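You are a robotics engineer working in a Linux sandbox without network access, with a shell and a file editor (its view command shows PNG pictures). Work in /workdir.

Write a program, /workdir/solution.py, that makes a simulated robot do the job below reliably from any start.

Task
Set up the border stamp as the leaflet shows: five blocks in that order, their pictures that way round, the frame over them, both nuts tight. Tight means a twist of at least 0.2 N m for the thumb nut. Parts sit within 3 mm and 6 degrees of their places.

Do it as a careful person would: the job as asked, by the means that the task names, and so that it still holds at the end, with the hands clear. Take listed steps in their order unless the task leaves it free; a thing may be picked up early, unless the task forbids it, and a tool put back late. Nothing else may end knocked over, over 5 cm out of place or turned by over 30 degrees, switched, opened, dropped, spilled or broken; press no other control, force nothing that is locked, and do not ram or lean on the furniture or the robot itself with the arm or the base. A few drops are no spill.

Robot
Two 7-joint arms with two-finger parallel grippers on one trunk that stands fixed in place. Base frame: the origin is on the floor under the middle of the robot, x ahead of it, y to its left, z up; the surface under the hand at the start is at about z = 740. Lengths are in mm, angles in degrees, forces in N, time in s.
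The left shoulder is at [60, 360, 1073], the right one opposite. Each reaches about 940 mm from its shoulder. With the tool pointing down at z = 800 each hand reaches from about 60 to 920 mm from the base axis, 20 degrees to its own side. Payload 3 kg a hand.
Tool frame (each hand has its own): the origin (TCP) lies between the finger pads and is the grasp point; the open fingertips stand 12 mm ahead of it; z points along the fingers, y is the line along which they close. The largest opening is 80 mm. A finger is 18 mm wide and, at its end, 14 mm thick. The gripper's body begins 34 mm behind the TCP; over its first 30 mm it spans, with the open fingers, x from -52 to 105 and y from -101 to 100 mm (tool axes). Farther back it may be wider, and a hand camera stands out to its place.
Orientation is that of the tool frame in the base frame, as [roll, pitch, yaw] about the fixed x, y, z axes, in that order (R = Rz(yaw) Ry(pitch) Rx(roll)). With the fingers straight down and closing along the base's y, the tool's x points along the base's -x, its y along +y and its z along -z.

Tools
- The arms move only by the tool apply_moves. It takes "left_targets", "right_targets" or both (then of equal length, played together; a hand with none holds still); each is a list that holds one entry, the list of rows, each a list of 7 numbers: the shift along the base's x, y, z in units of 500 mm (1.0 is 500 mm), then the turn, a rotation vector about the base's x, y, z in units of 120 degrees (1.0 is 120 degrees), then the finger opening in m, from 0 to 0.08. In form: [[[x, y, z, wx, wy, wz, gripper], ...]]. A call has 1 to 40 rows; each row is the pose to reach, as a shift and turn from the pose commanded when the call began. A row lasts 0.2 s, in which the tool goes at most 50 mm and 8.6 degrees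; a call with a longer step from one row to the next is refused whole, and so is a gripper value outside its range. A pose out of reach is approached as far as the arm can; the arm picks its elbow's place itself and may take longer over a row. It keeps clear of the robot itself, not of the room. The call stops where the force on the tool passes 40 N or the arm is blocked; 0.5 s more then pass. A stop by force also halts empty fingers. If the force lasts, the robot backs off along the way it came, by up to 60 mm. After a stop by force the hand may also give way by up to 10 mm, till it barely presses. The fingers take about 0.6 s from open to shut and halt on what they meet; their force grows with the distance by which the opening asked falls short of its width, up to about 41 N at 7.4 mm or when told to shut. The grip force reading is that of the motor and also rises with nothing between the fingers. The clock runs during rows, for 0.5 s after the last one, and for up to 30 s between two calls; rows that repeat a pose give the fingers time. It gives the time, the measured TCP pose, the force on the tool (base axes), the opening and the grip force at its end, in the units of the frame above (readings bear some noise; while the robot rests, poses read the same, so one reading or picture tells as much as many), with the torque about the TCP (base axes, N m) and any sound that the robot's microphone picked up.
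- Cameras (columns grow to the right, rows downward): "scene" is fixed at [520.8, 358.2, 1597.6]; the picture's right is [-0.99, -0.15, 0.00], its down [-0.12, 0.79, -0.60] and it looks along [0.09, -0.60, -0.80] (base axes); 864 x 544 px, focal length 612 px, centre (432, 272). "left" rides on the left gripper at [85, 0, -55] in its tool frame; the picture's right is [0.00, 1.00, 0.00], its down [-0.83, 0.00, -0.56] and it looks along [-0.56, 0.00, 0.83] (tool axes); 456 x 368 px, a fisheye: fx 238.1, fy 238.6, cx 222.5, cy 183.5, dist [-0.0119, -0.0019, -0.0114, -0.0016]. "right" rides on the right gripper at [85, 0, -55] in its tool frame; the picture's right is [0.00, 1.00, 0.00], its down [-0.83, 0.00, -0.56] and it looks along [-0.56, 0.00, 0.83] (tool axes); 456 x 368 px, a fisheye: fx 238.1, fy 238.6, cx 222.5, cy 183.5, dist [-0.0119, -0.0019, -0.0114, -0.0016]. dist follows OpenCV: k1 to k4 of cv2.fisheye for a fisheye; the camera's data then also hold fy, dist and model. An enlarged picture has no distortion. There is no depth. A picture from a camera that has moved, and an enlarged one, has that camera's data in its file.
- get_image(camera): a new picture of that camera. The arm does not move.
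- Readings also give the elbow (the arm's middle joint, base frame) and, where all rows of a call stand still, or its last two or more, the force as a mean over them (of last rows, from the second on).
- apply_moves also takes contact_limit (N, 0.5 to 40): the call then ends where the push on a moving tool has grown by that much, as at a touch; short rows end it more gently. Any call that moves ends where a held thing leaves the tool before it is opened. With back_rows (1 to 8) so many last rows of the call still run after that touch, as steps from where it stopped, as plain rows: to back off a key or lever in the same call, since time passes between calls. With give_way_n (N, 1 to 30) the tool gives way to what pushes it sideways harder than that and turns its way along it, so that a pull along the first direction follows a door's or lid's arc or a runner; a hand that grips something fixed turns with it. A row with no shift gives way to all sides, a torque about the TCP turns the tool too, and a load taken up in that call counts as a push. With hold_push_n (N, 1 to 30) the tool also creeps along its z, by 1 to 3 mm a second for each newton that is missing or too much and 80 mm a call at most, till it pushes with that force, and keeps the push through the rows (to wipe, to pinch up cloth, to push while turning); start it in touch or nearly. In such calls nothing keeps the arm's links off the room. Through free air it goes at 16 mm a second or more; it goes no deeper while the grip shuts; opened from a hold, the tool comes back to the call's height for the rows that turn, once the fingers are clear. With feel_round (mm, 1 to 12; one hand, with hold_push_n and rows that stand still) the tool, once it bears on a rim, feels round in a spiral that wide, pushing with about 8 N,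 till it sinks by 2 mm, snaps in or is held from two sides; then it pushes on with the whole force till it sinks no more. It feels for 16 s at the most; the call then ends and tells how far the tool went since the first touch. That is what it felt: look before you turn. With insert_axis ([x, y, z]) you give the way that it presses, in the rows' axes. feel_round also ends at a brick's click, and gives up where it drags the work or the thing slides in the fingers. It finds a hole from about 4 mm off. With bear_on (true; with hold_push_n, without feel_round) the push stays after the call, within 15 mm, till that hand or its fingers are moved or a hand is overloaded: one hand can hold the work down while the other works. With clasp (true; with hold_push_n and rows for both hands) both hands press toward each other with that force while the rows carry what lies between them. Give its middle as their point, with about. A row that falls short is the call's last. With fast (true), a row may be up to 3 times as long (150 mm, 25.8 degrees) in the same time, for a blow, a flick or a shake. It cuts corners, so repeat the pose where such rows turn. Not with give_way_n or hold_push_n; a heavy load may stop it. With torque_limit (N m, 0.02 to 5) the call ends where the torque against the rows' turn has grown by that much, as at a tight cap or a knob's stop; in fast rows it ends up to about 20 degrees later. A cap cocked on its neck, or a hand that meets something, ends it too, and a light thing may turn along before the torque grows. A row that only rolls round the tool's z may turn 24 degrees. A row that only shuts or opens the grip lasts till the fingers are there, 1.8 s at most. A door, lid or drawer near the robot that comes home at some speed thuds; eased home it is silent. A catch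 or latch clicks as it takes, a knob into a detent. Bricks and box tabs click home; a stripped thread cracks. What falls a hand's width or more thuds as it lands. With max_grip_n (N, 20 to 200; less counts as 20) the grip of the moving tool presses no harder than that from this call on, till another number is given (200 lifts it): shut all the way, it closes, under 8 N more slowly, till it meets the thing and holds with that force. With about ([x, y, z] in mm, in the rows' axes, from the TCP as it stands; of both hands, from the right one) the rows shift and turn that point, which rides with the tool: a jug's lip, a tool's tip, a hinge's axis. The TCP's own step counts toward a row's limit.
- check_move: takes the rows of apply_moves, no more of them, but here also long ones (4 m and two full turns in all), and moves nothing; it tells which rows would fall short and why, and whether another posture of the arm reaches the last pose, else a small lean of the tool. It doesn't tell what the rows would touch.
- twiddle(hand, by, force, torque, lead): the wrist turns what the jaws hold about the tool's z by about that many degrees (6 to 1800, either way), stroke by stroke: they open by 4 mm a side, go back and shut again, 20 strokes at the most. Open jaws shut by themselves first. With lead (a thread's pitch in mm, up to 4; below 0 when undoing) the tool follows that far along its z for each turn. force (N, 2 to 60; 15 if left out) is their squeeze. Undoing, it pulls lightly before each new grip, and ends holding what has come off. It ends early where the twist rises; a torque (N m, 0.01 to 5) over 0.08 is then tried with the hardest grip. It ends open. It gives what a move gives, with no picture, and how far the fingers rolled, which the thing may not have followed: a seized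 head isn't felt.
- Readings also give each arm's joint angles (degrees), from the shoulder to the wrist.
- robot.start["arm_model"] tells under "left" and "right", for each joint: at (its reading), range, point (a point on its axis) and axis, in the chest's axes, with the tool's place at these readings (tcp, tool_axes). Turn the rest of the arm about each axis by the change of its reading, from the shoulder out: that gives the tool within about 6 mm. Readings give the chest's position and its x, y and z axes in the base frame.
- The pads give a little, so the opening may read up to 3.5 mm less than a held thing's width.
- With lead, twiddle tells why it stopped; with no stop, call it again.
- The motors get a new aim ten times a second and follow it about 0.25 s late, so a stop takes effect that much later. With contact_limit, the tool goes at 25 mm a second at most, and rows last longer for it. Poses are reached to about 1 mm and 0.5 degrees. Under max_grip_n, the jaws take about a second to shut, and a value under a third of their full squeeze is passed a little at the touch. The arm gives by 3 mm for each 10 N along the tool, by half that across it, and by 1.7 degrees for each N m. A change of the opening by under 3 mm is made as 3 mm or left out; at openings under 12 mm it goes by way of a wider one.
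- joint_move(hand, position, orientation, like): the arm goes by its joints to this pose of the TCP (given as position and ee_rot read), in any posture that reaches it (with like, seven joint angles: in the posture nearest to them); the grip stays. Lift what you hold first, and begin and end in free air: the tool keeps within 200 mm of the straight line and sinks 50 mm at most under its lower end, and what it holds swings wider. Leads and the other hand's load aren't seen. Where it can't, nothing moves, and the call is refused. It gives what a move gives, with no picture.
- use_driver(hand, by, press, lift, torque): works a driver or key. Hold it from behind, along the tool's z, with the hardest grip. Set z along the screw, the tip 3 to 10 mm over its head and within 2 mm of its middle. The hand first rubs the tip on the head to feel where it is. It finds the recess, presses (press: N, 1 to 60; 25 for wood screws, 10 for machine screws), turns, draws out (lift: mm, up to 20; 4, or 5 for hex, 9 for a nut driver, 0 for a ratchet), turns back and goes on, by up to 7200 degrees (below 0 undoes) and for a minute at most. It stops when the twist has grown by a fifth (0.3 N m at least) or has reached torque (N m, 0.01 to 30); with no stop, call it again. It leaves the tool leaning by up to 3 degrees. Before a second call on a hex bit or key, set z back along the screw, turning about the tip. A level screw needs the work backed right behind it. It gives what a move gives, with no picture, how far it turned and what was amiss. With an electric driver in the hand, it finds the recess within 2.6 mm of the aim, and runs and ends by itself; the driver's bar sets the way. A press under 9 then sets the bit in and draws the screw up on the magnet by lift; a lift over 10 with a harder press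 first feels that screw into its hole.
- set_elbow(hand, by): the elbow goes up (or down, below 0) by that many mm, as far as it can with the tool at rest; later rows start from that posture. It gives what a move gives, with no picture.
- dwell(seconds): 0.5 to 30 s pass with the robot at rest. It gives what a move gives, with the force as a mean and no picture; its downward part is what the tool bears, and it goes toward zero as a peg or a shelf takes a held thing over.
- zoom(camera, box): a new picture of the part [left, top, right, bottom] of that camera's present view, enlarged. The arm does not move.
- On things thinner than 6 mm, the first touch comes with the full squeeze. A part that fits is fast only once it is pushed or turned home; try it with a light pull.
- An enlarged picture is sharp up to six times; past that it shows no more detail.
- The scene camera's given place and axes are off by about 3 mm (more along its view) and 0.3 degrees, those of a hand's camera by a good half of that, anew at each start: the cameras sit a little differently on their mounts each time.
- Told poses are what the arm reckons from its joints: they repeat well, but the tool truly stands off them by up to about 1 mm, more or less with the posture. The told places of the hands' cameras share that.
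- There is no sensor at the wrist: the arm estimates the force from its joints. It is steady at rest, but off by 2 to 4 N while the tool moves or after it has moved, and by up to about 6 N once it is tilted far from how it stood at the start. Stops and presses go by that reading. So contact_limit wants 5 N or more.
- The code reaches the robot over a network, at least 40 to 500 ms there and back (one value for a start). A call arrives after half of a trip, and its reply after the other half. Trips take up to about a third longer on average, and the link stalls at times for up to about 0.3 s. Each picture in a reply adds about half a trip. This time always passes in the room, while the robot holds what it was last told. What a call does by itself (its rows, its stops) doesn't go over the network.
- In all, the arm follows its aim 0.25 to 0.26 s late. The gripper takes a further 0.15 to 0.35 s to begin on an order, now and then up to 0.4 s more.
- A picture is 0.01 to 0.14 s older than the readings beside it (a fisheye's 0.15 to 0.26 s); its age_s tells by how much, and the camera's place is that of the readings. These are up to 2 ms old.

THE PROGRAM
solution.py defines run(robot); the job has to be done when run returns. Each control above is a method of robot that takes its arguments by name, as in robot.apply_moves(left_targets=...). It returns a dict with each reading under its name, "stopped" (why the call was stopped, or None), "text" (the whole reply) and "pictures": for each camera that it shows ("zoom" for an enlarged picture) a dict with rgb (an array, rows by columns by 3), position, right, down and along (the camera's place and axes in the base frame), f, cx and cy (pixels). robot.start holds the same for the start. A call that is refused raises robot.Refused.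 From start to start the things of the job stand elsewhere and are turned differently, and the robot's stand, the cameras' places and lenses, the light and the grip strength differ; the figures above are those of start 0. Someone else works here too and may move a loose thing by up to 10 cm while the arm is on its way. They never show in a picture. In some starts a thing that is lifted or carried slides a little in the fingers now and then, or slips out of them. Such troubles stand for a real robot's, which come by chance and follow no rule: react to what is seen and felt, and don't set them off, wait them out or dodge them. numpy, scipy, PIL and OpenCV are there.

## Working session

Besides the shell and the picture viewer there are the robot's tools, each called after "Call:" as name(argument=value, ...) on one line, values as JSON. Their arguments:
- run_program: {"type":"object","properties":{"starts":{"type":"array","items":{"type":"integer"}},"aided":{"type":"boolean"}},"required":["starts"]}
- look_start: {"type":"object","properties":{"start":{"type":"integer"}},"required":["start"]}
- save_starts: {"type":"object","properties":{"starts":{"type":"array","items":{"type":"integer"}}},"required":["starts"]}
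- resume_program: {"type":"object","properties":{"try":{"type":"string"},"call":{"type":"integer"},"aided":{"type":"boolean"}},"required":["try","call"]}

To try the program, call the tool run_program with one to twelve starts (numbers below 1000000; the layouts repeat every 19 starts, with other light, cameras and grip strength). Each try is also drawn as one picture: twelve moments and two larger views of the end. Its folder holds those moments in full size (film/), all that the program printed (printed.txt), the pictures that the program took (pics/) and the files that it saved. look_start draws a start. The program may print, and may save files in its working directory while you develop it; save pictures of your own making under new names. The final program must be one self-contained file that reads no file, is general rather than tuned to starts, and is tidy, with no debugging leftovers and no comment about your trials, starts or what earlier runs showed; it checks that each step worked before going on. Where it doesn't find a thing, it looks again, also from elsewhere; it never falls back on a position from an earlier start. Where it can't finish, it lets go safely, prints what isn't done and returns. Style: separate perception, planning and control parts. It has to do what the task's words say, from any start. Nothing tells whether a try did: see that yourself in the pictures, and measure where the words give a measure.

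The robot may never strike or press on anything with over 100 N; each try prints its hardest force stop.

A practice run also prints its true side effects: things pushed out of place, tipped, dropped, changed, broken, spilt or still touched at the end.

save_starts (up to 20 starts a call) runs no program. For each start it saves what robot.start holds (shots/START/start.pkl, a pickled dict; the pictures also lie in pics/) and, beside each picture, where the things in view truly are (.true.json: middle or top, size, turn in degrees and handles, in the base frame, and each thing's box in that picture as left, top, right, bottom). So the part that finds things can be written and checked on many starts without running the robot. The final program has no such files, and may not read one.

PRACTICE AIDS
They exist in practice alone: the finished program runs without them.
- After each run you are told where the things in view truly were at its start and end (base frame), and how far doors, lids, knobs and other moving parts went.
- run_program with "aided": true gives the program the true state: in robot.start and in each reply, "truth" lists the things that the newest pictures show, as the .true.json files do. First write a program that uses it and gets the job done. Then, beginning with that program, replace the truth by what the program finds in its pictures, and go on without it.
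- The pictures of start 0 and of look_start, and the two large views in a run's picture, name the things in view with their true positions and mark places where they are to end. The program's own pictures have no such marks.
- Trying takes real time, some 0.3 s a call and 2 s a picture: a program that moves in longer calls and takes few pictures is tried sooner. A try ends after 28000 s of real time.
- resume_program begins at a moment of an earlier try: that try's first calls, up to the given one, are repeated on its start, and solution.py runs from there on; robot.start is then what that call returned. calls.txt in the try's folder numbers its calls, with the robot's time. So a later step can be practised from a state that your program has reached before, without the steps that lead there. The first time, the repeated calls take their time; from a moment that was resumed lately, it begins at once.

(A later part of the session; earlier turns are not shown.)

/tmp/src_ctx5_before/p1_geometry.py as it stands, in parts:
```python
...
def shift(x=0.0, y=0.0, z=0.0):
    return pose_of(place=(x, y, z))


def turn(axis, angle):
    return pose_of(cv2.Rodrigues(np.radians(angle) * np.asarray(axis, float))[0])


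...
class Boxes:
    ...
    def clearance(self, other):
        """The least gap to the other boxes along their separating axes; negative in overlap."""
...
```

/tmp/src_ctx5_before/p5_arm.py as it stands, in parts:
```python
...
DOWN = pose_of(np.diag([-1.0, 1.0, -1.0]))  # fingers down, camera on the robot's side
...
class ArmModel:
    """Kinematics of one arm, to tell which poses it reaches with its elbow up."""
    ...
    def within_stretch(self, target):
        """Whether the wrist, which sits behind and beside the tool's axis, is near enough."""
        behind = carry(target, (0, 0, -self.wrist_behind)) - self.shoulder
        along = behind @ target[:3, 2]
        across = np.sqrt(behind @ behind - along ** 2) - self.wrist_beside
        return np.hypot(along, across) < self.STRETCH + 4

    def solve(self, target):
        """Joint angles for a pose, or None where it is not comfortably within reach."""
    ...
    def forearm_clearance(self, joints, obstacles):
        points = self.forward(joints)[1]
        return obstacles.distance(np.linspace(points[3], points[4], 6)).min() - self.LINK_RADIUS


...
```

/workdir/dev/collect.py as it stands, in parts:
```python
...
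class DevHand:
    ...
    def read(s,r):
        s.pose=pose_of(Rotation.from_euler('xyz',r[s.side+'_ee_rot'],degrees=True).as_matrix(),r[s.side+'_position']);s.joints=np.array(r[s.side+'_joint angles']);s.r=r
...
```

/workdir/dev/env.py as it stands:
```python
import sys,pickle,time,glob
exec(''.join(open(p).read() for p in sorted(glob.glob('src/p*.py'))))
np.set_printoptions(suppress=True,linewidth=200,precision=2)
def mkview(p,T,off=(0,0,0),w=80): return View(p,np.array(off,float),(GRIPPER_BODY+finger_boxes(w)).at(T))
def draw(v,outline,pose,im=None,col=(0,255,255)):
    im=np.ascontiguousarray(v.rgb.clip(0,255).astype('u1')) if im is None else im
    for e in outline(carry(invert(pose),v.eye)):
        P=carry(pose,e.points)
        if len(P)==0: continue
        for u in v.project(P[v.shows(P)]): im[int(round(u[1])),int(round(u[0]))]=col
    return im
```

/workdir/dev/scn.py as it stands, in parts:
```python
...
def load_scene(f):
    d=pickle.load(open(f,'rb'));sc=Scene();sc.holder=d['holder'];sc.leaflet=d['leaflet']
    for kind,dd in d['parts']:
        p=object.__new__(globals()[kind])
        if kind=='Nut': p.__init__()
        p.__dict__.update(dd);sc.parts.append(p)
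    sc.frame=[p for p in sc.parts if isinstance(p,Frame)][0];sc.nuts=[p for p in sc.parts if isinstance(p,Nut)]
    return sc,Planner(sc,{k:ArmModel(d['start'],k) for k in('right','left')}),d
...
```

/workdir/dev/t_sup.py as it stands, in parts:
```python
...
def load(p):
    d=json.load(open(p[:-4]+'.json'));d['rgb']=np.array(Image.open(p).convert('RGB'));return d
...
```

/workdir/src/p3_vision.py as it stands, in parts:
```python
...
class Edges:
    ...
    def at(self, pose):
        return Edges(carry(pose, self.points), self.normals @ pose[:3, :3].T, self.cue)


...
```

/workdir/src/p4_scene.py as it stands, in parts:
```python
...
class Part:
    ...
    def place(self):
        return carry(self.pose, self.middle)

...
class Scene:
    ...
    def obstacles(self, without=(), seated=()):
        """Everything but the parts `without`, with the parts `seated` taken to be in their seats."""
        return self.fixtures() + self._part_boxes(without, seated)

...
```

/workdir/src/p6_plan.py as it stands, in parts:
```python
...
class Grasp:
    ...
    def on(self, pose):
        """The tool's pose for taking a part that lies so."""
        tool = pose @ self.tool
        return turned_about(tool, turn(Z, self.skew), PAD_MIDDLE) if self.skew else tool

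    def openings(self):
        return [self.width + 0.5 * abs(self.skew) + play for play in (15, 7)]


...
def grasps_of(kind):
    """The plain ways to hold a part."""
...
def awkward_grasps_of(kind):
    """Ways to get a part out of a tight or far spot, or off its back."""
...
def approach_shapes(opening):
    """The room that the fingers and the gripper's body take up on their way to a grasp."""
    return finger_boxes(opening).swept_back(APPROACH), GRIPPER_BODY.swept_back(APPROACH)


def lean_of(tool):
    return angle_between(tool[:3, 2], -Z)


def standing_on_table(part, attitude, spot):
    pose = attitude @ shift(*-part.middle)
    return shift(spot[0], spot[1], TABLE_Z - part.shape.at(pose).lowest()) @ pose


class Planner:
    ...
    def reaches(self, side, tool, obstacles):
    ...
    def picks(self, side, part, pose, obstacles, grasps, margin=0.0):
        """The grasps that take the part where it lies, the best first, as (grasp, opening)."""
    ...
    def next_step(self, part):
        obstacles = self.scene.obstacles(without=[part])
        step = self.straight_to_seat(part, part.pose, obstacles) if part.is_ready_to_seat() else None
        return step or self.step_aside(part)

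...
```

```bash
cd /workdir && cat src/p8_task.py
```

```text
# ======================================================================================
# Perception: taking the cameras round to look
# ======================================================================================

class Unfinished(Exception):
    """The job cannot be carried on."""


class Lookout:
    """Finds things with the hands' cameras and notes in the scene where they are."""

    FIRST_SPOTS = [(620, -180), (620, 40), (620, -400), (760, -180), (480, -180)]
    WIDE_SPOTS = [(-250, 0), (-20, 10), (230, 0)]  # on the table, in the holder's frame
    MORE_SPOTS = [(-250, -190), (0, -190), (250, -190), (-120, 110), (120, 110), (-430, -40), (400, -40)]
    CLOSE, WIDE = 165.0, 300.0                     # the camera's distance

    def __init__(self, robot, scene, mover):
        self.robot, self.scene, self.mover = robot, scene, mover

    def _aim(self, point, distance, without=(), sides=("right", "left"), **options):
        """Brings a hand's camera to bear on a point; returns that hand, or None if neither can."""
        obstacles = self.scene.obstacles(without)
        for hand in (self.mover.hands[side] for side in sides):
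            pose = plan_view(hand.arm, hand.pose, point, distance, obstacles, **options)
            if pose is not None:
                self.mover.use(hand.side)
                self.mover.travel(pose)
                return hand
        return None

    def _wide_views(self, points, **options):
        for point in points:
            hand = self._aim(point, self.WIDE, elevation=78, **options)
            if hand is not None:
                yield hand.look()

    def _on_table(self, spots):
        return [carry(self.scene.holder, (x, y, TABLE_Z - HOLDER_Z)) for x, y in spots]

    def _zoom(self, point, field, part=None):
        return self.mover.hand.zoom(point, field, self.scene.screens(without=[part]))

    def _fit_holder(self, view, guess, reaches, place_spread, tilt_spread):
        outline = holder_outline(self.scene.empty_pockets())
        return fit_outline([view], outline, guess, reaches, place_spread, tilt_spread, 20.0)

    def _view_holder(self, side, yaws):
        """A picture of the whole holder and the fit to it, or None. Its pockets may mislead a single fit."""
        holder = self.scene.holder
        if not self._aim(holder[:3, 3], 175, sides=[side], elevation=65, yaws=yaws):
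            return None
        view = self._zoom(holder[:3, 3], 240)
        fit = max((self._fit_holder(view, holder @ shift(x), (9, 6, 4, 2, 1, 0.5, 0.5), 20, 1)
                   for x in range(-26, 27, 13)), key=lambda fit: fit.support)
        return (view, fit) if fit.support > 0.6 else None

    def find_holder(self):
        """Finds the holder: by its own looks or, once the frame covers it, by the blocks in it."""
        scene = self.scene
        scene.holder_sure = (scene.frame is not None and scene.frame.seated and self._find_holder_by_blocks()
                             or self._find_bare_holder())
        if not scene.holder_sure:
            raise Mishap("the holder is not to be seen")

    def _find_holder_by_blocks(self):
        first, *_, last = self.scene.blocks_in_row()
        for block in (first, last):
            self.find(block)
        row, middle = last.pose[:3, 3] - first.pose[:3, 3], (first.pose[:3, 3] + last.pose[:3, 3]) / 2
        in_pockets = abs(np.linalg.norm(row) - np.ptp(POCKET_XS)) < 4 and abs(middle[2] + POCKET_DEPTH - HOLDER_Z) < 4
        if in_pockets:
            self.scene.note_holder(shift(*middle) @ turn(Z, heading(row)))
        return in_pockets

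    def _find_bare_holder(self):
        views = []
        for view in self._wide_views([np.r_[spot, TABLE_Z] for spot in self.FIRST_SPOTS]):
            views.append(view)
            guess = spot_holder(views)
            if guess is None:
                continue
            self.scene.note_holder(guess)
            if not self.mover.hands["right"].camera.calibrated:
                if self.calibrate("right"):
                    return True
            elif seen := self._view_holder("right", range(-30, 31, 15)):
                self.scene.note_holder(seen[1].pose)
                return True
        return False

    def calibrate(self, side):
        """Finds where a hand's camera truly sits, from views of the holder; tells whether it did."""
        scene, camera = self.scene, self.mover.hands[side].camera
        first = not any(hand.camera.calibrated for hand in self.mover.hands.values())
        turns = ([0, -15], [-60, -45], [90, 75], [150, 135]) if first else (range(-120, 0, 15), range(-30, 60, 15))
        seen = [seen for seen in (self._view_holder(side, yaws) for yaws in turns) if seen is not None]
        if len(seen) < (3 if first else 1):
            return False
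        views, fits = zip(*seen)
        found = camera_offset(views, fits, None if first else scene.holder[:3, 3])
        if found is not None:
            camera.offset, camera.calibrated = camera.offset + found[0], True
            if first:
                scene.note_holder(pose_of(fits[-1].pose[:3, :3], found[1]))
        return found is not None

    def read_leaflet(self):
        """Finds the leaflet and makes out the parts that it asks for; returns the wide views taken."""
        scene = self.scene
        views = list(self._wide_views(self._on_table(self.WIDE_SPOTS), yaws=range(-45, 46, 15)))
        for more in itertools.chain([[]], ([view] for view in self._wide_views(self._on_table(self.MORE_SPOTS[::-1])))):
            views += more
            guess = spot_leaflet(views)
            fit = None if guess is None else fit_outline(views, leaflet_outline, guess, (10, 6, 3, 2), 20, 3, 20)
            if fit is not None and fit.support > 0.45:
                scene.leaflet = fit.pose
                row = self._read_top_view()
                if row is not None:
                    scene.list_parts(row)
                    return views
        raise Mishap("the leaflet cannot be read")

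    def _read_top_view(self):
        leaflet = self.scene.leaflet
        panel, facing = carry(leaflet, (*LEAFLET_TOP_VIEW, 0)), heading(-leaflet[:3, 2])
        for yaw, distance, elevation in ((0, 200, 45), (20, 180, 55), (-20, 230, 40)):
            hand = self._aim(panel, distance, elevation=elevation, yaws=[facing + yaw, facing + yaw + 10])
            row = None if hand is None else read_row(hand.zoom(panel, 150), leaflet)
            if row is not None:
                return row
        return None

    def survey(self, views):
        """Looks closely at every part that these views show."""
        for part in self.scene.parts:
            taken = [other.hint for other in self.scene.twins_of(part) if other.hint is not None]
            part.hint = next(iter(self._candidates(part, views, taken)), None)
        for part in sorted((part for part in self.scene.parts if part.hint is not None), key=lambda part: part.hint[1]):
            self.inspect(part, part.hint)

    def _candidates(self, part, views, taken):
        """The places where these views may show the part, the likeliest first."""
        places = list(taken)
        for score, place in sorted(part.spot(views), key=lambda found: -found[0]):
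            if score > 0.2 and all(np.linalg.norm((place - other)[:2]) > 25 for other in places):
                places.append(place)
        return places[len(taken):]

    def _recognise(self, part, views, place, spread=20.0):
        """Fits a part to close views, from the pose where it is expected if that will do; tells if it is there."""
        part.sure = False
        fit = None if part.pose is None else part.refine(views, part.pose, spread)
        afresh = fit is None or fit.support < 0.8
        if afresh:
            fit = part.locate(views, place)
        if fit is None or not -4 < part.shape.at(fit.pose).lowest() - TABLE_Z < 100:
            return False
        if any((other.sure or other.seated) and np.linalg.norm(other.place - carry(fit.pose, part.middle)) < 15
               for other in self.scene.twins_of(part)):
            return False
        part.oriented = part.reversible or (part.oriented and not afresh)
        part.note(fit.pose, views)
        return True

    def _glance(self, part, spread):
        """Looks from where the hand is whether a part is about where it is expected."""
        return self._recognise(part, [self._zoom(part.place, part.field, part)], part.place, spread)

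    def inspect(self, part, place, eyes=None):
        """Looks closely for a part near a place, from other sides than `eyes`; tells whether it is there."""
        eyes, views = [] if eyes is None else eyes, []
        part.sure = False
        while len(views) < 3 and self._aim(place, self.CLOSE, without=[part], earlier=eyes):
            views.append(self._zoom(place, part.field, part))
            eyes.append(views[-1].eye)
            if not self._recognise(part, views, place) or not part.wants_another_look(views):
                break
            place = part.place
        return part.sure

    def find(self, part):
        """Looks for a part, first where it is thought to be and then all over the table."""
        start = self.scene.holder[:3, 3] if part.hint is None else part.hint
        eyes = []
        if part.hint is not None and any(self.inspect(part, part.hint, eyes) for _ in range(2)):
            return
        part.pose = None
        points = [np.r_[start[:2], TABLE_Z]] + sorted(self._on_table(self.WIDE_SPOTS + self.MORE_SPOTS),
                                                      key=lambda point: np.linalg.norm(point - start))
        for yaws in (range(-180, 180, 15), range(60, 150, 15), range(-135, -45, 15)):
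            tried = [other.place for other in self.scene.twins_of(part) if other.sure]
            for view in self._wide_views(points, yaws=yaws):
                for place in self._candidates(part, [view], tried)[:2]:
                    tried.append(place)
                    eyes = []
                    if any(self.inspect(part, place, eyes) for _ in range(2)):
                        return
        raise Unfinished(f"the {part.name} is nowhere to be seen")

    def approach(self, part, side, ready):
        """Takes a hand to the pose before a grasp, and raises a Mishap if the part has moved meanwhile."""
        before, corners = part.pose, part.boxes().corners().reshape(-1, 3)
        in_sight = self.scene.screens(without=[part]).hide(carry(ready, CAMERA_MOUNT), corners, 15).mean() < 0.35
        if not in_sight:
            self.inspect(part, part.place)
        self.mover.use(side)
        self.mover.travel(ready)
        if in_sight:
            self._glance(part, 0.7)
        if not part.sure:
            raise Mishap(f"the {part.name} is not where it was")
        part.pose = part.turned_like(part.pose, before)
        distance, angle = pose_gap(part.pose @ shift(*part.middle), before @ shift(*part.middle))
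        if distance > 4.0 or angle > 8.0:
            raise Mishap(f"the {part.name} lies otherwise than it did")

    def measure_load(self):
        """Sees how the load lies in the fingers; returns by how much that has changed."""
        mover, part, tool = self.mover, self.mover.load, self.mover.hand.pose
        expected = tool @ mover.held
        fit = part.fit_held(mover.hand.zoom(*part.in_hand_field(expected, tool)), tool, expected)
        if fit.support < 0.7:
            raise Mishap(f"the {part.name} cannot be made out in the fingers")
        part.pose = part.turned_like(fit.pose, expected)
        mover.held = invert(tool) @ part.pose
        return pose_gap(part.pose, expected)

    def measure_holder(self, point):
        """Brings the holder's pose up to date from a picture of the part round a point."""
        view = self._zoom(point, 170)
        for reaches, spread in (((2, 1, 0.5, 0.5), 2.0), ((9, 6, 4, 2, 1, 0.5, 0.5), 10.0)):
            fit = self._fit_holder(view, self.scene.holder, reaches, spread, 0.2)
            if fit.support > 0.58:
                self.scene.note_holder(fit.pose)
                return fit.pose
        self.scene.holder_sure = False
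        raise Mishap("the holder cannot be made out")

    def measure_stud(self, nut):
        """The holder's pose as the stud for this nut shows it."""
        tip = self.scene.holder @ shift(nut.seat[0, 3], 0, STUD_HEIGHT)
        view = self.mover.hand.zoom(tip[:3, 3], 50, nut.boxes())
        for reaches, spread in (((2, 1, 0.5, 0.4), 1.0), ((5, 3, 2, 1, 0.5, 0.4), 3.0)):
            fit = fit_outline([view], stud_outline, tip, reaches, spread, 0.1)
            if fit.support > 0.6:
                return shift(*(fit.pose - tip)[:3, 3]) @ self.scene.holder
        self.scene.holder_sure = False
        raise Mishap("the stud cannot be made out")

    def confirm(self, part):
        """Looks whether a part is in its seat, from where the hand is and, in doubt, from other sides."""
        expected, oriented = part.pose, part.oriented
        if not (self._glance(part, 0.4) and part.is_in_seat(self.scene.holder)):
            part.expect(expected)
            part.oriented = oriented
            self.find(part)
        part.seated = part.is_in_seat(self.scene.holder)

    def review(self, parts):
        """Looks over the holder from the robot's side whether these parts are still in their seats."""
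        holder = self.scene.holder
        facing = heading(holder[:3, 1])
        for part in parts:
            if self._aim(holder[:3, 3], 200, yaws=[facing, facing - 15, facing + 15]):
                self.confirm(part)


# ======================================================================================
# The job
# ======================================================================================

class Job:
    """Brings the parts to their seats in the leaflet's order and tightens the nuts."""

    ATTEMPTS = 14
    PROOF_TORQUE = 0.27  # N m; a nut must be felt to take this much
    FULL_TORQUE = 0.45   # N m; it is then given this much, or what the grip can pass on
    NUT_HOLD = 16.0      # the TCP's height over the underside of a nut on its stud

    def __init__(self, robot):
        self.robot, self.scene = robot, Scene()
        self.mover = Mover(robot, self.scene)
        self.lookout = Lookout(robot, self.scene, self.mover)
        self.planner = Planner(self.scene, {side: hand.arm for side, hand in self.mover.hands.items()})

    def carry_out(self):
        scene, lookout = self.scene, self.lookout
        self.insist("find the holder", lookout.find_holder)
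        views = self.insist("read the leaflet", lookout.read_leaflet)
        self.insist("look over the parts", lookout.survey, views)
        for part in scene.parts:
            if not part.sure and part.seat is not None:
                self.insist(f"find the {part.name}", lookout.find, part)
        scene.share_out_studs()
        self.make_room()
        self.seat_all(scene.blocks_in_row())
        self.seat_all([scene.frame])
        for nut in scene.nuts:
            self.repeat_until(lambda: nut.run_down, f"screw the {nut.name} down", self.fasten, nut)
        for nut in scene.nuts:
            self.repeat_until(lambda: nut.tight, f"tighten the {nut.name}", self.fasten, nut)
        self.insist("look over the stamp", self.check_stamp)

    def insist(self, what, action, *arguments):
        """Repeats an action until it passes without a mishap, and returns what it gives."""
        for _ in range(4):
            try:
                return action(*arguments)
            except (Mishap, self.robot.Refused) as mishap:
                self.recover(mishap)
        raise Unfinished(f"could not {what}")

    def repeat_until(self, done, what, action, *arguments):
        for _ in range(self.ATTEMPTS):
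            if done():
                return
            try:
                action(*arguments)
            except (Mishap, self.robot.Refused) as mishap:
                self.recover(mishap)
        if not done():
            raise Unfinished(f"could not {what}")

    def recover(self, mishap):
        """Frees the hand after a mishap."""
        print(f"Trying again, as {mishap}.")
        mover = self.mover
        for _ in range(3):
            try:
                mover.rise()
                mover.check_load()
                if mover.load is None:
                    return
                self.lay_down(None, mover.hand.width + 15)
            except (Mishap, self.robot.Refused) as again:
                print(f"Trying again, as {again}.")
        if mover.load is not None:
            raise Unfinished(f"could not put the {mover.load.name} down")

    def make_room(self):
        """Lays aside the parts that the hand could not get at once the earlier ones are seated."""
        parts = [part for part in self.scene.parts if part.seat is not None]
        for k, part in enumerate(parts):
            self.insist(f"lay the {part.name} aside", self.lay_aside_if_need_be, part, parts[:k])

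    def lay_aside_if_need_be(self, part, earlier):
        self.look_around(part)
        if self.planner.would_be_shut_in(part, earlier):
            step = self.planner.step_aside(part)
            if step is not None:
                self.perform(part, step)

    def seat_all(self, parts):
        for _ in range(3):
            for part in parts:
                self.repeat_until(lambda: part.seated, f"seat the {part.name}", self.advance, part)
            self.insist("look over the holder", self.lookout.review, parts)
            if all(part.seated for part in parts):
                return
        raise Unfinished("the parts do not stay in their seats")

    def look_around(self, part):
        """Makes sure of the poses of the holder, of a part and of its neighbours."""
        if not self.scene.holder_sure:
            self.lookout.find_holder()
        if not part.sure:
            self.lookout.find(part)
        for other in self.scene.parts:
            if not other.sure and other.hint is not None and np.linalg.norm(other.hint - part.place) < 160:
                if other.seated:
                    self.lookout.review([other])
                elif other.seat is not None:
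                    self.lookout.find(other)
                elif not self.lookout.inspect(other, other.hint):
                    other.pose = other.hint = None

    def advance(self, part):
        """Takes a part one step nearer to its seat."""
        self.look_around(part)
        part.seated = part.is_in_seat(self.scene.holder)
        if part.seated:
            return
        if part.threaded:
            part.expect(self.scene.holder @ part.seat)
            self.scene.holder_sure = False
            raise Mishap(f"the {part.name} cannot be made out on its stud")
        step = self.planner.next_step(part)
        if step is None:
            neighbour = self.planner.neighbour_in_the_way(part)
            step = None if neighbour is None else self.planner.step_aside(neighbour)
            if step is None:
                part.sure = False
                self.planner.barred.clear()
                raise Mishap(f"the hand cannot get at the {part.name}")
            part = neighbour
        self.perform(part, step)

    def perform(self, part, step):
        mover, lookout = self.mover, self.lookout
        if not mover.hands[step.side].camera.calibrated:
            lookout.calibrate(step.side)
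        mover.hands[step.side].opening = step.opening
        lookout.approach(part, step.side, step.grasp.on(part.pose) @ shift(z=-APPROACH))
        tool = step.grasp.on(part.pose)
        try:
            mover.reach_for(tool)
            mover.pick_up(part, tool @ invert(step.grasp.tool), step.grasp.width)
        except Mishap:
            self.scene.doubt_around(tool[:3, 3])
            self.planner.barred.append(tool)
            raise
        lookout.measure_load()
        if step.rest is None:
            self.insert(part)
        else:
            self.lay_down(step.rest, step.opening)

    def lay_down(self, rest, opening):
        """Puts the load on the table, at the planned pose if that still suits the way it is held."""
        mover, part, side = self.mover, self.mover.load, self.mover.hand.side
        for _ in range(3):
            rest = self.planner.rest_as_held(side, part, mover.held, opening, rest)
            if rest is None:
                raise Mishap(f"there is no place for the {part.name}")
            mover.travel(shift(z=LIFT) @ rest @ invert(mover.held))
            try:
                if max(self.lookout.measure_load()) < 3.0:
                    break
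            except Mishap:
                break
        tool = rest @ invert(mover.held)
        if mover.lower_to(tool, start=6, step=1.5) > 9.0:
            self.planner.barred.append(tool)
            raise Mishap(f"the {part.name} met something above the table")
        mover.let_go(opening)
        part.expect(part.settled(part.pose))

    def insert(self, part):
        """Puts the load into its seat, lets go and looks at the result."""
        mover, lookout, hand = self.mover, self.lookout, self.mover.hand
        for attempt in range(4):
            seat = self.planner.seat_for(hand.side, part, mover.held, self.scene.fixtures())
            if seat is None:
                raise Mishap(f"the {part.name} cannot be seated as it lies in the fingers")
            standoff = shift(*self.scene.holder[:3, :3] @ part.standoff) @ seat
            mover.travel(shift(z=35) @ standoff @ invert(mover.held))
            if max(lookout.measure_load()) > 4.0:
                continue
            hover = standoff @ invert(mover.held)
            if hand.ease_to(hover, step=5) > 3.0:
                mover.rise()
                continue
            hand.settle(hover)
            mover.check_load()
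            lookout.measure_load()
            holder = (lookout.measure_stud(part) if isinstance(part, Nut)
                      else lookout.measure_holder(carry(seat, part.holder_sight)))
            seat = part.turned_like(holder @ part.seat, seat)
            tool = seat @ invert(mover.held)
            high = mover.lower_to(tool, start=part.entry + 4)
            if 2.5 < high < part.entry + 2.5 and attempt:
                hand.feel_for_hole(2.0)
                mover.check_load()
                high = hand.pose[2, 3] - tool[2, 3]
            if high < 2.5:
                mover.let_go(part.width + 12)
                part.expect(seat)
                lookout.confirm(part)
                return
            hand.glide(shift(z=part.entry + 15) @ hand.pose, step=8)
            mover.check_load()
        self.scene.holder_sure = False
        raise Mishap(f"the {part.name} does not go into its seat")

    def fasten(self, nut):
        """Takes a nut one step on: onto its stud, down the thread, or to its full twist."""
        if not (nut.seated and nut.sure):
            self.advance(nut)
            return
        mover, scene = self.mover, self.scene
        hand = mover.use("right")
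        hand.opening = nut.width + 15
        grasp = shift(z=self.NUT_HOLD) @ turn(Z, heading(-scene.holder[:3, 0])) @ DOWN
        self.lookout.approach(nut, "right", shift(*nut.pose[:3, 3] + APPROACH * Z) @ grasp)
        mover.reach_for(shift(*nut.pose[:3, 3]) @ grasp)
        nut.sure = False
        if nut.run_down:
            mover.grip(nut, nut.width)
            resists = hand.meets_torque(self.PROOF_TORQUE, 100)
            if resists:
                hand.meets_torque(self.FULL_TORQUE, 45)
        else:
            resists = hand.screw_down(360 * max(nut.gap_to_frame(), 0.0) / STUD_PITCH + 180)
        height = max(hand.pose[2, 3] - self.NUT_HOLD, HOLDER_Z + FRAME_SIZE[2])
        nut.expect(shift(*hand.pose[:2, 3], height))
        mover.let_go(nut.width + 15)
        self.lookout.find(nut)
        nut.seated = nut.is_in_seat(scene.holder)
        nut.threaded |= nut.seated and nut.gap_to_frame() < 4.0
        down = nut.seated and nut.gap_to_frame() < (2.0 if resists else 0.3)
        nut.run_down, nut.tight = down, down and resists and nut.run_down

    def check_stamp(self):
        """Sees that the blocks and the frame are still in their seats, wherever the holder has crept to."""
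        self.lookout.find_holder()
        self.lookout.review(self.scene.blocks_in_row() + [self.scene.frame])

    def stand_clear(self):
        """Lets go of what is still held, as low as can be, and takes the hands away."""
        mover = self.mover
        try:
            if mover.load is not None:
                mover.hand.ease_to(shift(z=TABLE_Z - mover.hand.pose[2, 3]) @ mover.hand.pose, push=5)
                mover.let_go(mover.hand.width + 15)
            mover.rise()
            mover.park()
        except (Mishap, self.robot.Refused) as mishap:
            print(f"The hand stays where it is, as {mishap}.")

    def left_to_do(self):
        if not self.scene.parts:
            return ["no part is set up"]
        return ([f"the {part.name} is not in its place" for part in self.scene.parts
                 if part.seat is not None and not part.seated]
                + [f"the {nut.name} is not tight" for nut in self.scene.nuts if not nut.tight])


def run(robot):
    job = Job(robot)
    try:
        job.carry_out()
    except Unfinished as reason:
        print(f"Giving up: {reason}.")
    job.stand_clear()
    left = job.left_to_do()
    print("Not done: " + "; ".join(left) + "." if left else "The stamp is set up and both nuts are tight.")
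```

```bash
cd /workdir && cat dev/scn.py dev/ed.py; cat dev/trace.py; cat dev/base.py; ls runs/021_start1 | head -30; ls /tmp/*.py 2>/dev/null
```

```text
exec(open('dev/env.py').read())
def load_scene(f):
    d=pickle.load(open(f,'rb'));sc=Scene();sc.holder=d['holder'];sc.leaflet=d['leaflet']
    for kind,dd in d['parts']:
        p=object.__new__(globals()[kind])
        if kind=='Nut': p.__init__()
        p.__dict__.update(dd);sc.parts.append(p)
    sc.frame=[p for p in sc.parts if isinstance(p,Frame)][0];sc.nuts=[p for p in sc.parts if isinstance(p,Nut)]
    return sc,Planner(sc,{k:ArmModel(d['start'],k) for k in('right','left')}),d
def part_named(sc,n): return [p for p in sc.parts if p.name.startswith(n)][0]
def sub(f,a,b,n=1):
    s=open(f).read(); assert s.count(a)>=1,(f,a); assert n!=1 or s.count(a)==1,(f,a,s.count(a)); open(f,'w').write(s.replace(a,b))
def between(f,a,b,new):
    s=open(f).read(); i=s.index(a); j=s.index(b,i) if b else len(s); open(f,'w').write(s[:i]+new+s[j:])
H,G,K,V,S,A,P,C,T=[f'src/{n}.py' for n in 'p0_head p1_geometry p2_parts p3_vision p4_scene p5_arm p6_plan p7_control p8_task'.split()]
D='dev/trace.py'


import traceback
_LOG=None;_R=None
def log(*a):
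    print(f'[{_R.n} p{_R.pics} t{_R.last["time_s"]:.0f}]',*a,file=_LOG)
def _terr(part):
    key=part.name.split()[0] if isinstance(part,Block) else 'thumb' if isinstance(part,Nut) else 'clamp'
    ts=[t for k,v in _R.truth.items() if k.startswith(key) for t in v]
    if not ts or part.pose is None: return ''
    c=carry(part.pose,part.middle+(0.6*Z if isinstance(part,Block) else 0));t=min(ts,key=lambda t:np.linalg.norm(c-t['centre']))
    return f"err{(c-t['centre']).round(1)} yaw{t['yaw'] if key=='thumb' else wrap(heading(part.pose[:3,0])-t['yaw']):.0f} tilt{tilt_of(part.pose):.0f}/{t['tilt']}"
def _wrap(cls,name,after=None,before=None):
    f=getattr(cls,name)
    def g(self,*a,**k):
        if before: before(self,*a,**k)
        r=f(self,*a,**k)
        if after: after(self,r,*a,**k)
        return r
    setattr(cls,name,g)
_sup=[]
for _c in (Block,Nut,Frame):
    _wrap(_c,'refine',lambda s,r,*a:_sup.append(f'r{r.support:.2f}'))
    _wrap(_c,'fit_held',lambda s,r,*a:_sup.append(f'h{r.support:.2f}'))
    _wrap(_c,'locate',lambda s,r,*a:_sup.append('l-' if r is None else f'l{r.support:.2f}'))
def _s():
    t=' '.join(_sup);_sup.clear();return t
_wrap(Lookout,'_recognise',lambda s,r,part,views,place,*a:log(' see',part.name,len(views),_s(),*((part.place.round(),_terr(part),'' if part.oriented else 'unoriented') if r else ('NOT at',place.round()))))
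_wrap(Lookout,'measure_load',lambda s,r:log(' load',_s(),np.round(r,1),_terr(s.mover.load),'w',s.mover.hand.width))
_wrap(Lookout,'_fit_holder',lambda s,r,*a,**k:_sup.append(f'{r.support:.2f}'))
for _n in('_view_holder','measure_holder','find_holder'): _wrap(Lookout,_n,lambda s,r,*a,_n=_n:log(' ',_n,_s(),s.scene.holder[:3,3].round(1),f'{heading(s.scene.holder[:3,0]):.1f}',[(t['centre'][:2],t['yaw']) for t in _R.truth.get('stamp holder',[])]))
_wrap(Lookout,'measure_stud',lambda s,r,n:log(' stud',(r-s.scene.holder)[:3,3].round(1)))
_wrap(Lookout,'calibrate',lambda s,r,side:log('calib',side,r,s.mover.hands[side].camera.offset))
_wrap(Lookout,'_read_top_view',lambda s,r:log('leaflet',s.scene.leaflet[:3,3].round(),f'{heading(s.scene.leaflet[:3,0]):.0f}',r and [(c,round(lopsidedness(m),2)) for c,m in r]))
_wrap(Mover,'lower_to',lambda s,r,*a,**k:log(f' lowered {r:.1f}'))
_wrap(Mover,'pick_up',lambda s,r,*a:log(' picked w',s.hand.width))
_wrap(Hand,'feel_for_hole',lambda s,r,*a:log(' feel',[l for l in _R.last['text'].split('\n') if not l.startswith(('left','right','chest','truth','time'))][:4]))
_wrap(Hand,'meets_torque',lambda s,r,*a:log(' proof',a,r,stance_of(s.pose).round(1),'grip',_R.last['right_finger_force']))
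_wrap(Lookout,'review',before=lambda s,p:log('REVIEW'))
_wrap(Hand,'screw_down',lambda s,r,*a:log(' twiddle',round(a[0]),r,stance_of(s.pose).round(1),[l for l in _R.last['text'].split('\n') if not l.startswith(('left','right','chest','truth','time'))][:4]))
def _dump(job,tag):
    d=dict(holder=job.scene.holder,held=job.mover.held if job.mover.load else None,leaflet=job.scene.leaflet,parts=[(type(p).__name__,dict(p.__dict__)) for p in job.scene.parts],offsets={k:h.camera.offset for k,h in job.mover.hands.items()},start={k:v for k,v in job.robot.start.items() if k not in('pictures',)})
    pickle.dump(d,open(f'scene_{tag}.pkl','wb'))
_wrap(Job,'make_room',before=lambda s:_dump(s,'survey'))
_wrap(Job,'recover',before=lambda s,m:(log('MISHAP',m),_dump(s,_R.n)))
_wrap(Job,'perform',before=lambda s,part,st:log('STEP',part.name,st.side,f'lean{lean_of(part.pose@st.grasp.tool):.0f} w{st.grasp.width:.0f} skew{st.grasp.skew:.0f} open{st.opening:.0f}','seat' if st.rest is None else f'rest{carry(st.rest,part.middle).round()} tilt{tilt_of(st.rest):.0f}'))
_run=run
def run(robot):
    global _LOG,_R
    _LOG=open('out.txt','w',buffering=1);_R=Spy(robot);_R.last=robot.start;t0=time.time()
    try: _run(_R)
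    except Exception: traceback.print_exc(file=sys.stdout)
    pickle.dump(_R.meta,open('meta.pkl','wb'))
    log('END',f'real {time.time()-t0:.0f}s')


import pickle,sys,time
np.set_printoptions(suppress=True,linewidth=200,precision=2)
class Spy:
    """robot wrapper: logs calls, keeps truth"""
    def __init__(s,r):
        s.r=r;s.start=r.start;s.Refused=r.Refused;s.truth={};s.n=0;s.note(r.start);s.pics=0;s.meta=[]
    def note(s,rep):
        seen={}
        for t in rep.get('truth',[]) or []: seen.setdefault(t['name'],[]).append(t)
        for k,v in seen.items():
            s.truth[k]=v+[o for o in s.truth.get(k,[]) if 'nut' in k and len(v)<2 and all(np.linalg.norm(np.array(o['centre'])-n['centre'])>15 for n in v)][:1]
    def __getattr__(s,name):
        f=getattr(s.r,name)
        def call(**kw):
            rep=f(**kw);s.n+=1;s.note(rep);s.pics+=len(rep.get('pictures') or {})
            if 'time_s' in rep: s.last=rep
            for cam,pic in (rep.get('pictures') or {}).items():
                side=kw.get('camera');L=s.last
                s.meta.append(dict(k=s.pics,n=s.n,cam=cam,side=side,tool=None if side=='scene' else (L[side+'_position'],L[side+'_ee_rot'],L[side+'_width']),truth=rep.get('truth')))
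            if rep.get('stopped') and 'contact_limit' not in kw or rep.get('sound'): log('   stopped:',name,rep.get('stopped'),rep.get('sound') or '')
            return rep
        return call
calls.txt
film
film.png
meta.pkl
out.txt
pics
printed.txt
scene_160.pkl
scene_337.pkl
scene_77.pkl
scene_survey.pkl
solution.py
/tmp/a.py
/tmp/e.py
/tmp/t.py
/tmp/t2.py
/tmp/wb.py
/tmp/wb2.py
```

```bash
cd /workdir && cat > /tmp/t3.py <<'E'
exec(open('dev/scn.py').read())
import time
sc,pl,d=load_scene('runs/021_start1/scene_337.pkl')
print(sc.holder[:3,3])
nut=sc.nuts[1]
for p in sc.parts: print(p.name,None if p.pose is None else p.place.round(),p.seated)
hy=sc.holder[1,3]
for att,nm in ((turn(X,90),'edge axis y'),(turn(Y,90),'edge axis x'),(np.eye(4),'flat')):
  for dy in (576,584,560):
    nut.pose=standing_on_table(nut,att,(575,hy-dy))
    obs=sc.obstacles(without=[nut])
    t=time.time()
    n=[sum(1 for _ in itertools.islice(pl.picks('right',nut,nut.pose,obs,g),5)) for g in (grasps_of(Nut),awkward_grasps_of(Nut))]
    st=pl.next_step(nut)
    print(nm,dy,n,st and (round(lean_of(nut.pose@st.grasp.tool)),st.rest is None),round(time.time()-t,1))
E
python3 /tmp/t3.py
```

```text
[ 697.21 -149.64  792.8 ]
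orange block [ 836. -268.  760.] False
yellow block [751. 126. 765.] False
pink block [ 778. -362.  767.] False
blue block [ 790. -160.  767.] False
red block [805. 105. 766.] False
frame [ 513. -150.  743.] False
left nut [641. 101. 754.] False
right nut None False
green block [ 702. -329.  766.] False
edge axis y 576 [0, 0] None 0.3
edge axis y 584 [0, 0] None 0.2
edge axis y 560 [0, 0] None 0.3
edge axis x 576 [0, 0] None 0.2
edge axis x 584 [0, 0] None 0.2
edge axis x 560 [0, 0] None 0.3
flat 576 [0, 0] None 0.5
flat 584 [0, 0] None 0.4
flat 560 [0, 0] None 0.7
```

```bash
cd /workdir && cat > /tmp/t3.py <<'E'
exec(open('dev/scn.py').read())
import time,collections
sc,pl,d=load_scene('runs/021_start1/scene_337.pkl')
nut=sc.nuts[1]
hy=sc.holder[1,3]
print(sc.holder.round(2))
for att,nm in ((turn(X,90),'edge axis y'),(np.eye(4),'flat')):
  for dy in (576,560):
    nut.pose=pose=standing_on_table(nut,att,(575,hy-dy))
    obs=sc.obstacles(without=[nut])
    c=collections.Counter();best=[]
    for g in grasps_of(Nut)+awkward_grasps_of(Nut):
        _, closing, pointing = pose[2, :3] @ g.tool[:3, :3]
        lean = np.degrees(np.arccos(min(-pointing, 1.0)))
        tool=g.on(pose)
        if lean>=60: c['lean']+=1;continue
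        if abs(closing)>=.5: c['closing']+=1;continue
        if not pl.arms['right'].within_stretch(tool): c['stretch']+=1;continue
        f,b=approach_shapes(g.openings()[1])
        sf=f.at(tool).clearance(obs);sb=b.at(tool).clearance(obs)
        best.append((round(min(sf-2.4,sb-6),1),round(sf,1),round(sb,1),round(lean),tool[:3,0].round(1),tool[:3,2].round(1),pl.reaches('right',tool,obs)))
    best.sort(key=lambda b:-b[0])
    print(nm,dy,c);[print('  ',b) for b in best[:5]]
E
python3 /tmp/t3.py
```

```text
[[   0.      1.      0.    697.21]
 [  -1.      0.      0.   -149.64]
 [   0.      0.      1.    792.8 ]
 [   0.      0.      0.      1.  ]]
edge axis y 576 Counter({'lean': 1246, 'closing': 97, 'stretch': 4})
   (-3.1, 6.4, 2.9, 55, array([ 0. , -0.6,  0.8]), array([-0. , -0.8, -0.6]), False)
   (-5.0, 8.7, 1.0, 30, array([-0. ,  0.9, -0.5]), array([-0. , -0.5, -0.9]), False)
   (-5.5, 4.7, 0.5, 55, array([ 0. , -0.6,  0.8]), array([-0. , -0.8, -0.6]), False)
   (-6.5, 6.1, -0.5, 30, array([-0. ,  0.9, -0.5]), array([-0. , -0.5, -0.9]), False)
   (-6.7, 8.1, -0.7, 35, array([-0. ,  0.8, -0.6]), array([-0. , -0.6, -0.8]), False)
edge axis y 560 Counter({'lean': 1246, 'closing': 97, 'stretch': 2})
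   (4.1, 8.7, 10.1, 30, array([-0. ,  0.9, -0.5]), array([-0. , -0.5, -0.9]), False)
   (2.2, 6.7, 8.2, 50, array([ 0. , -0.6,  0.8]), array([-0. , -0.8, -0.6]), False)
   (1.5, 6.1, 7.5, 30, array([-0. ,  0.9, -0.5]), array([-0. , -0.5, -0.9]), False)
   (-0.1, 4.8, 5.9, 50, array([ 0. , -0.6,  0.8]), array([-0. , -0.8, -0.6]), False)
   (-2.1, 6.4, 3.9, 55, array([ 0. , -0.6,  0.8]), array([-0. , -0.8, -0.6]), False)
flat 576 Counter({'lean': 1032, 'stretch': 34})
   (-5.3, 5.2, 0.7, 30, array([ 0. ,  0.9, -0.5]), array([-0. , -0.5, -0.9]), False)
   (-6.5, 3.0, -0.5, 30, array([ 0. ,  0.9, -0.5]), array([-0. , -0.5, -0.9]), False)
   (-8.0, 0.4, -2.0, 30, array([ 0. ,  0.9, -0.5]), array([-0. , -0.5, -0.9]), False)
   (-12.3, 2.5, -6.3, 60, array([-0. , -0.5,  0.9]), array([-0. , -0.9, -0.5]), False)
   (-13.5, 1.2, -7.5, 60, array([-0. , -0.5,  0.9]), array([-0. , -0.9, -0.5]), False)
flat 560 Counter({'lean': 1032, 'stretch': 30})
   (0.7, 3.1, 6.8, 50, array([-0. , -0.6,  0.8]), array([-0. , -0.8, -0.6]), False)
   (0.7, 5.2, 6.7, 30, array([ 0. ,  0.9, -0.5]), array([-0. , -0.5, -0.9]), False)
   (-0.9, 1.5, 5.2, 50, array([-0. , -0.6,  0.8]), array([-0. , -0.8, -0.6]), False)
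   (-1.5, 3.0, 4.5, 30, array([ 0. ,  0.9, -0.5]), array([-0. , -0.5, -0.9]), False)
   (-1.9, 6.5, 4.1, 20, array([ 0. ,  0.9, -0.3]), array([-0. , -0.3, -0.9]), True)
```

```bash
cd /workdir && cat > /tmp/t3.py <<'E'
exec(open('dev/scn.py').read())
sc,pl,d=load_scene('runs/021_start1/scene_337.pkl')
arm=pl.arms['right'];print(arm.limits)
ArmModel.JOINT_MARGIN=np.zeros(7)
obs=sc.obstacles()
for lean in (20,25,30,35):
    tool=shift(575,-725,755)@turn(X,-lean)@turn(Z,-90)@DOWN
    for p in (tool,tool@shift(z=-50),shift(z=55)@tool):
        j=arm.solve(p);print(lean,tool[:3,2].round(2),None if j is None else (j.round(),round(arm.forearm_clearance(j,obs))))
for lean in (50,55,60,70):
    tool=shift(575,-725,755)@turn(X,-lean)@turn(Z,90)@DOWN
    for p in (tool,tool@shift(z=-50),shift(z=55)@tool):
        j=arm.solve(p);print(lean,tool[:3,2].round(2),None if j is None else (j.round(),round(arm.forearm_clearance(j,obs))))
E
python3 /tmp/t3.py; grep -v "^\[.*see" runs/021_start1/out.txt | cut -c1-200 | tail -40
```

```text
[[-164.  164.]
 [ -99.   99.]
 [-164.  164.]
 [   6.  174.]
 [-164.  164.]
 [ -33.  179.]
 [-209.  119.]]
20 [ 0.   -0.34 -0.94] (array([-32.,  42.,  -3., 111., -43.,  21.,  95.]), 21)
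20 [ 0.   -0.34 -0.94] (array([-31.,  34.,  -3., 116., -39.,  24.,  92.]), 41)
20 [ 0.   -0.34 -0.94] (array([-32.,  34.,  -3., 114., -38.,  25.,  89.]), 28)
25 [ 0.   -0.42 -0.91] (array([-32.,  42.,  -4., 110., -55.,  22., 106.]), 22)
25 [ 0.   -0.42 -0.91] (array([-31.,  34.,  -2., 116., -52.,  25., 104.]), 45)
25 [ 0.   -0.42 -0.91] (array([-33.,  34.,  -2., 114., -50.,  26., 101.]), 30)
30 [ 0.   -0.5  -0.87] (array([-32.,  42.,  -2., 110., -67.,  25., 117.]), 26)
30 [ 0.   -0.5  -0.87] (array([-30.,  34.,  -2., 115., -62.,  27., 115.]), 53)
30 [ 0.   -0.5  -0.87] (array([-32.,  34.,  -2., 114., -60.,  27., 110.]), 34)
35 [ 0.   -0.57 -0.82] None
35 [ 0.   -0.57 -0.82] None
35 [ 0.   -0.57 -0.82] (array([-30.,  35.,  -3., 114., -69.,  30., 119.]), 41)
50 [ 0.   -0.77 -0.64] (array([-26.,  43.,  -3., 109., -91.,  41., -37.]), 70)
50 [ 0.   -0.77 -0.64] (array([-23.,  37.,  -2., 115., -88.,  43., -37.]), 109)
50 [ 0.   -0.77 -0.64] (array([-27.,  36.,  -2., 113., -88.,  42., -42.]), 73)
55 [ 0.   -0.82 -0.57] (array([-24.,  44.,  -3., 109., -95.,  46., -32.]), 84)
55 [ 0.   -0.82 -0.57] (array([-21.,  38.,  -2., 115., -91.,  48., -33.]), 125)
55 [ 0.   -0.82 -0.57] (array([-25.,  37.,  -2., 113., -92.,  46., -37.]), 86)
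60 [ 0.   -0.87 -0.5 ] (array([-23.,  45.,  -3., 109., -97.,  51., -29.]), 97)
60 [ 0.   -0.87 -0.5 ] (array([-19.,  40.,  -2., 115., -94.,  53., -29.]), 141)
60 [ 0.   -0.87 -0.5 ] (array([-24.,  38.,  -2., 113., -95.,  51., -34.]), 99)
70 [ 0.   -0.94 -0.34] (array([ -21.,   48.,   -1.,  108., -102.,   62.,  -24.]), 101)
70 [ 0.   -0.94 -0.34] (array([-15.,  44.,  -2., 113., -97.,  64., -24.]), 118)
70 [ 0.   -0.94 -0.34] (array([ -21.,   40.,   -2.,  113., -100.,   61.,  -28.]), 124)
[5 p2 t8]  holder 0.96 [ 696.4 -148.3  795. ] -90.0
[7 p3 t10]  holder 0.95 [ 697.8 -147.6  795.3] -89.9
[9 p4 t14]  holder 0.92 [ 695.4 -150.1  795.1] -89.9
[11 p5 t17]  holder 0.95 [ 696.6 -151.4  794.8] -90.0
[11 p5 t17] calib right True [-1.59 -0.52  2.35]
[19 p9 t30] leaflet [ 907. -158.  744.] -88 [('orange', 0.1), ('yellow', 0.01), ('pink', 0.18), ('blue', 0.08), ('red', 0.38)]
[47 p22 t77] STEP frame right lean1 w44 skew0 open59 rest[ 512. -150.  742.] tilt0
[56 p23 t94]  picked w 43.2
[57 p24 t94]  load h0.95 [0.9 0.6] err[-1.2 -0.2 -0.4] yaw0 tilt0/0 w 43.2
[59 p25 t96]  load h0.95 [0.4 0.1] err[-0.7 -1.4 -0.4] yaw0 tilt0/0 w 43.2
[64 p25 t104]  lowered 0.0
[66 p25 t108] STEP right nut right lean5 w26 skew0 open41 rest[ 512. -400.  749.] tilt10
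[75 p26 t124]  picked w 25.7
[76 p27 t124]  load h0.74 [1.5 2.8] err[-1.5  0.1 -1.8] yaw-133 tilt44/41 w 25.7
[77 p27 t126]    stopped: apply_moves stopped in row 6 (right hand): the held thing left the tool; the commanded pose is now the measured one 
[77 p27 t126] MISHAP the right nut has slipped out of the fingers
[160 p63 t285] MISHAP the arm fell short of its aim
[337 p145 t590] MISHAP the arm fell short of its aim
[603 p270 t1049] END real 1575s
```

```bash
cd /workdir && sed -n '152,163p;330,340p' runs/021_start1/calls.txt | cut -c1-260; cat > /tmp/t4.py <<'E'
import pickle
m=pickle.load(open('runs/021_start1/meta.pkl','rb'))
for e in m:
    if 150<e['n']<166 or 328<e['n']<344: print(e['n'],e['k'],e['cam'],e['side'],e['tool'])
E
python3 /tmp/t4.py
```

```text
152 270.0 s apply_moves
153 270.1 s zoom
154 272.8 s apply_moves
155 272.9 s get_image
156 275.3 s apply_moves
157 275.4 s get_image
158 278.2 s apply_moves
159 281.1 s apply_moves
160 285.0 s joint_move
161 287.1 s apply_moves
162 287.2 s zoom
163 290.8 s apply_moves
330 578.0 s zoom
331 580.3 s apply_moves
332 580.4 s get_image
333 583.6 s apply_moves
334 583.7 s zoom
335 585.2 s apply_moves
336 586.1 s apply_moves
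337 589.8 s joint_move
338 591.9 s apply_moves
339 592.0 s zoom
340 595.6 s apply_moves
151 60 zoom right ([775.8, 103.6, 847.6], [179.7, 30.0, -150.1], 0.0)
153 61 zoom right ([796.1, 86.8, 847.1], [-179.7, 29.8, -104.8], 0.0)
155 62 right right ([512.8, 119.6, 964.6], [-179.9, -11.6, -105.0], 0.0)
157 63 right right ([692.0, 82.9, 966.7], [180.0, -0.2, -105.1], 0.0)
162 64 zoom right ([559.4, -414.5, 848.2], [179.8, -0.1, -105.2], 0.0)
164 65 zoom right ([560.2, -418.3, 847.5], [-179.9, -0.1, 165.2], 0.0)
330 143 zoom right ([528.7, -36.0, 846.1], [179.7, 0.2, -120.0], 0.0)
332 144 right right ([687.9, 84.7, 966.7], [-180.0, -0.2, -119.9], 0.0)
334 145 zoom right ([516.4, 399.7, 847.9], [-179.8, 30.1, -120.1], 0.0)
339 146 zoom right ([560.5, -416.3, 847.5], [179.9, -0.1, -150.0], 0.0)
341 147 zoom right ([559.5, -419.2, 848.6], [-180.0, -0.3, 120.1], 0.0)
343 148 right right ([568.0, -434.1, 963.6], [-179.8, -11.8, 119.8], 0.0)
```

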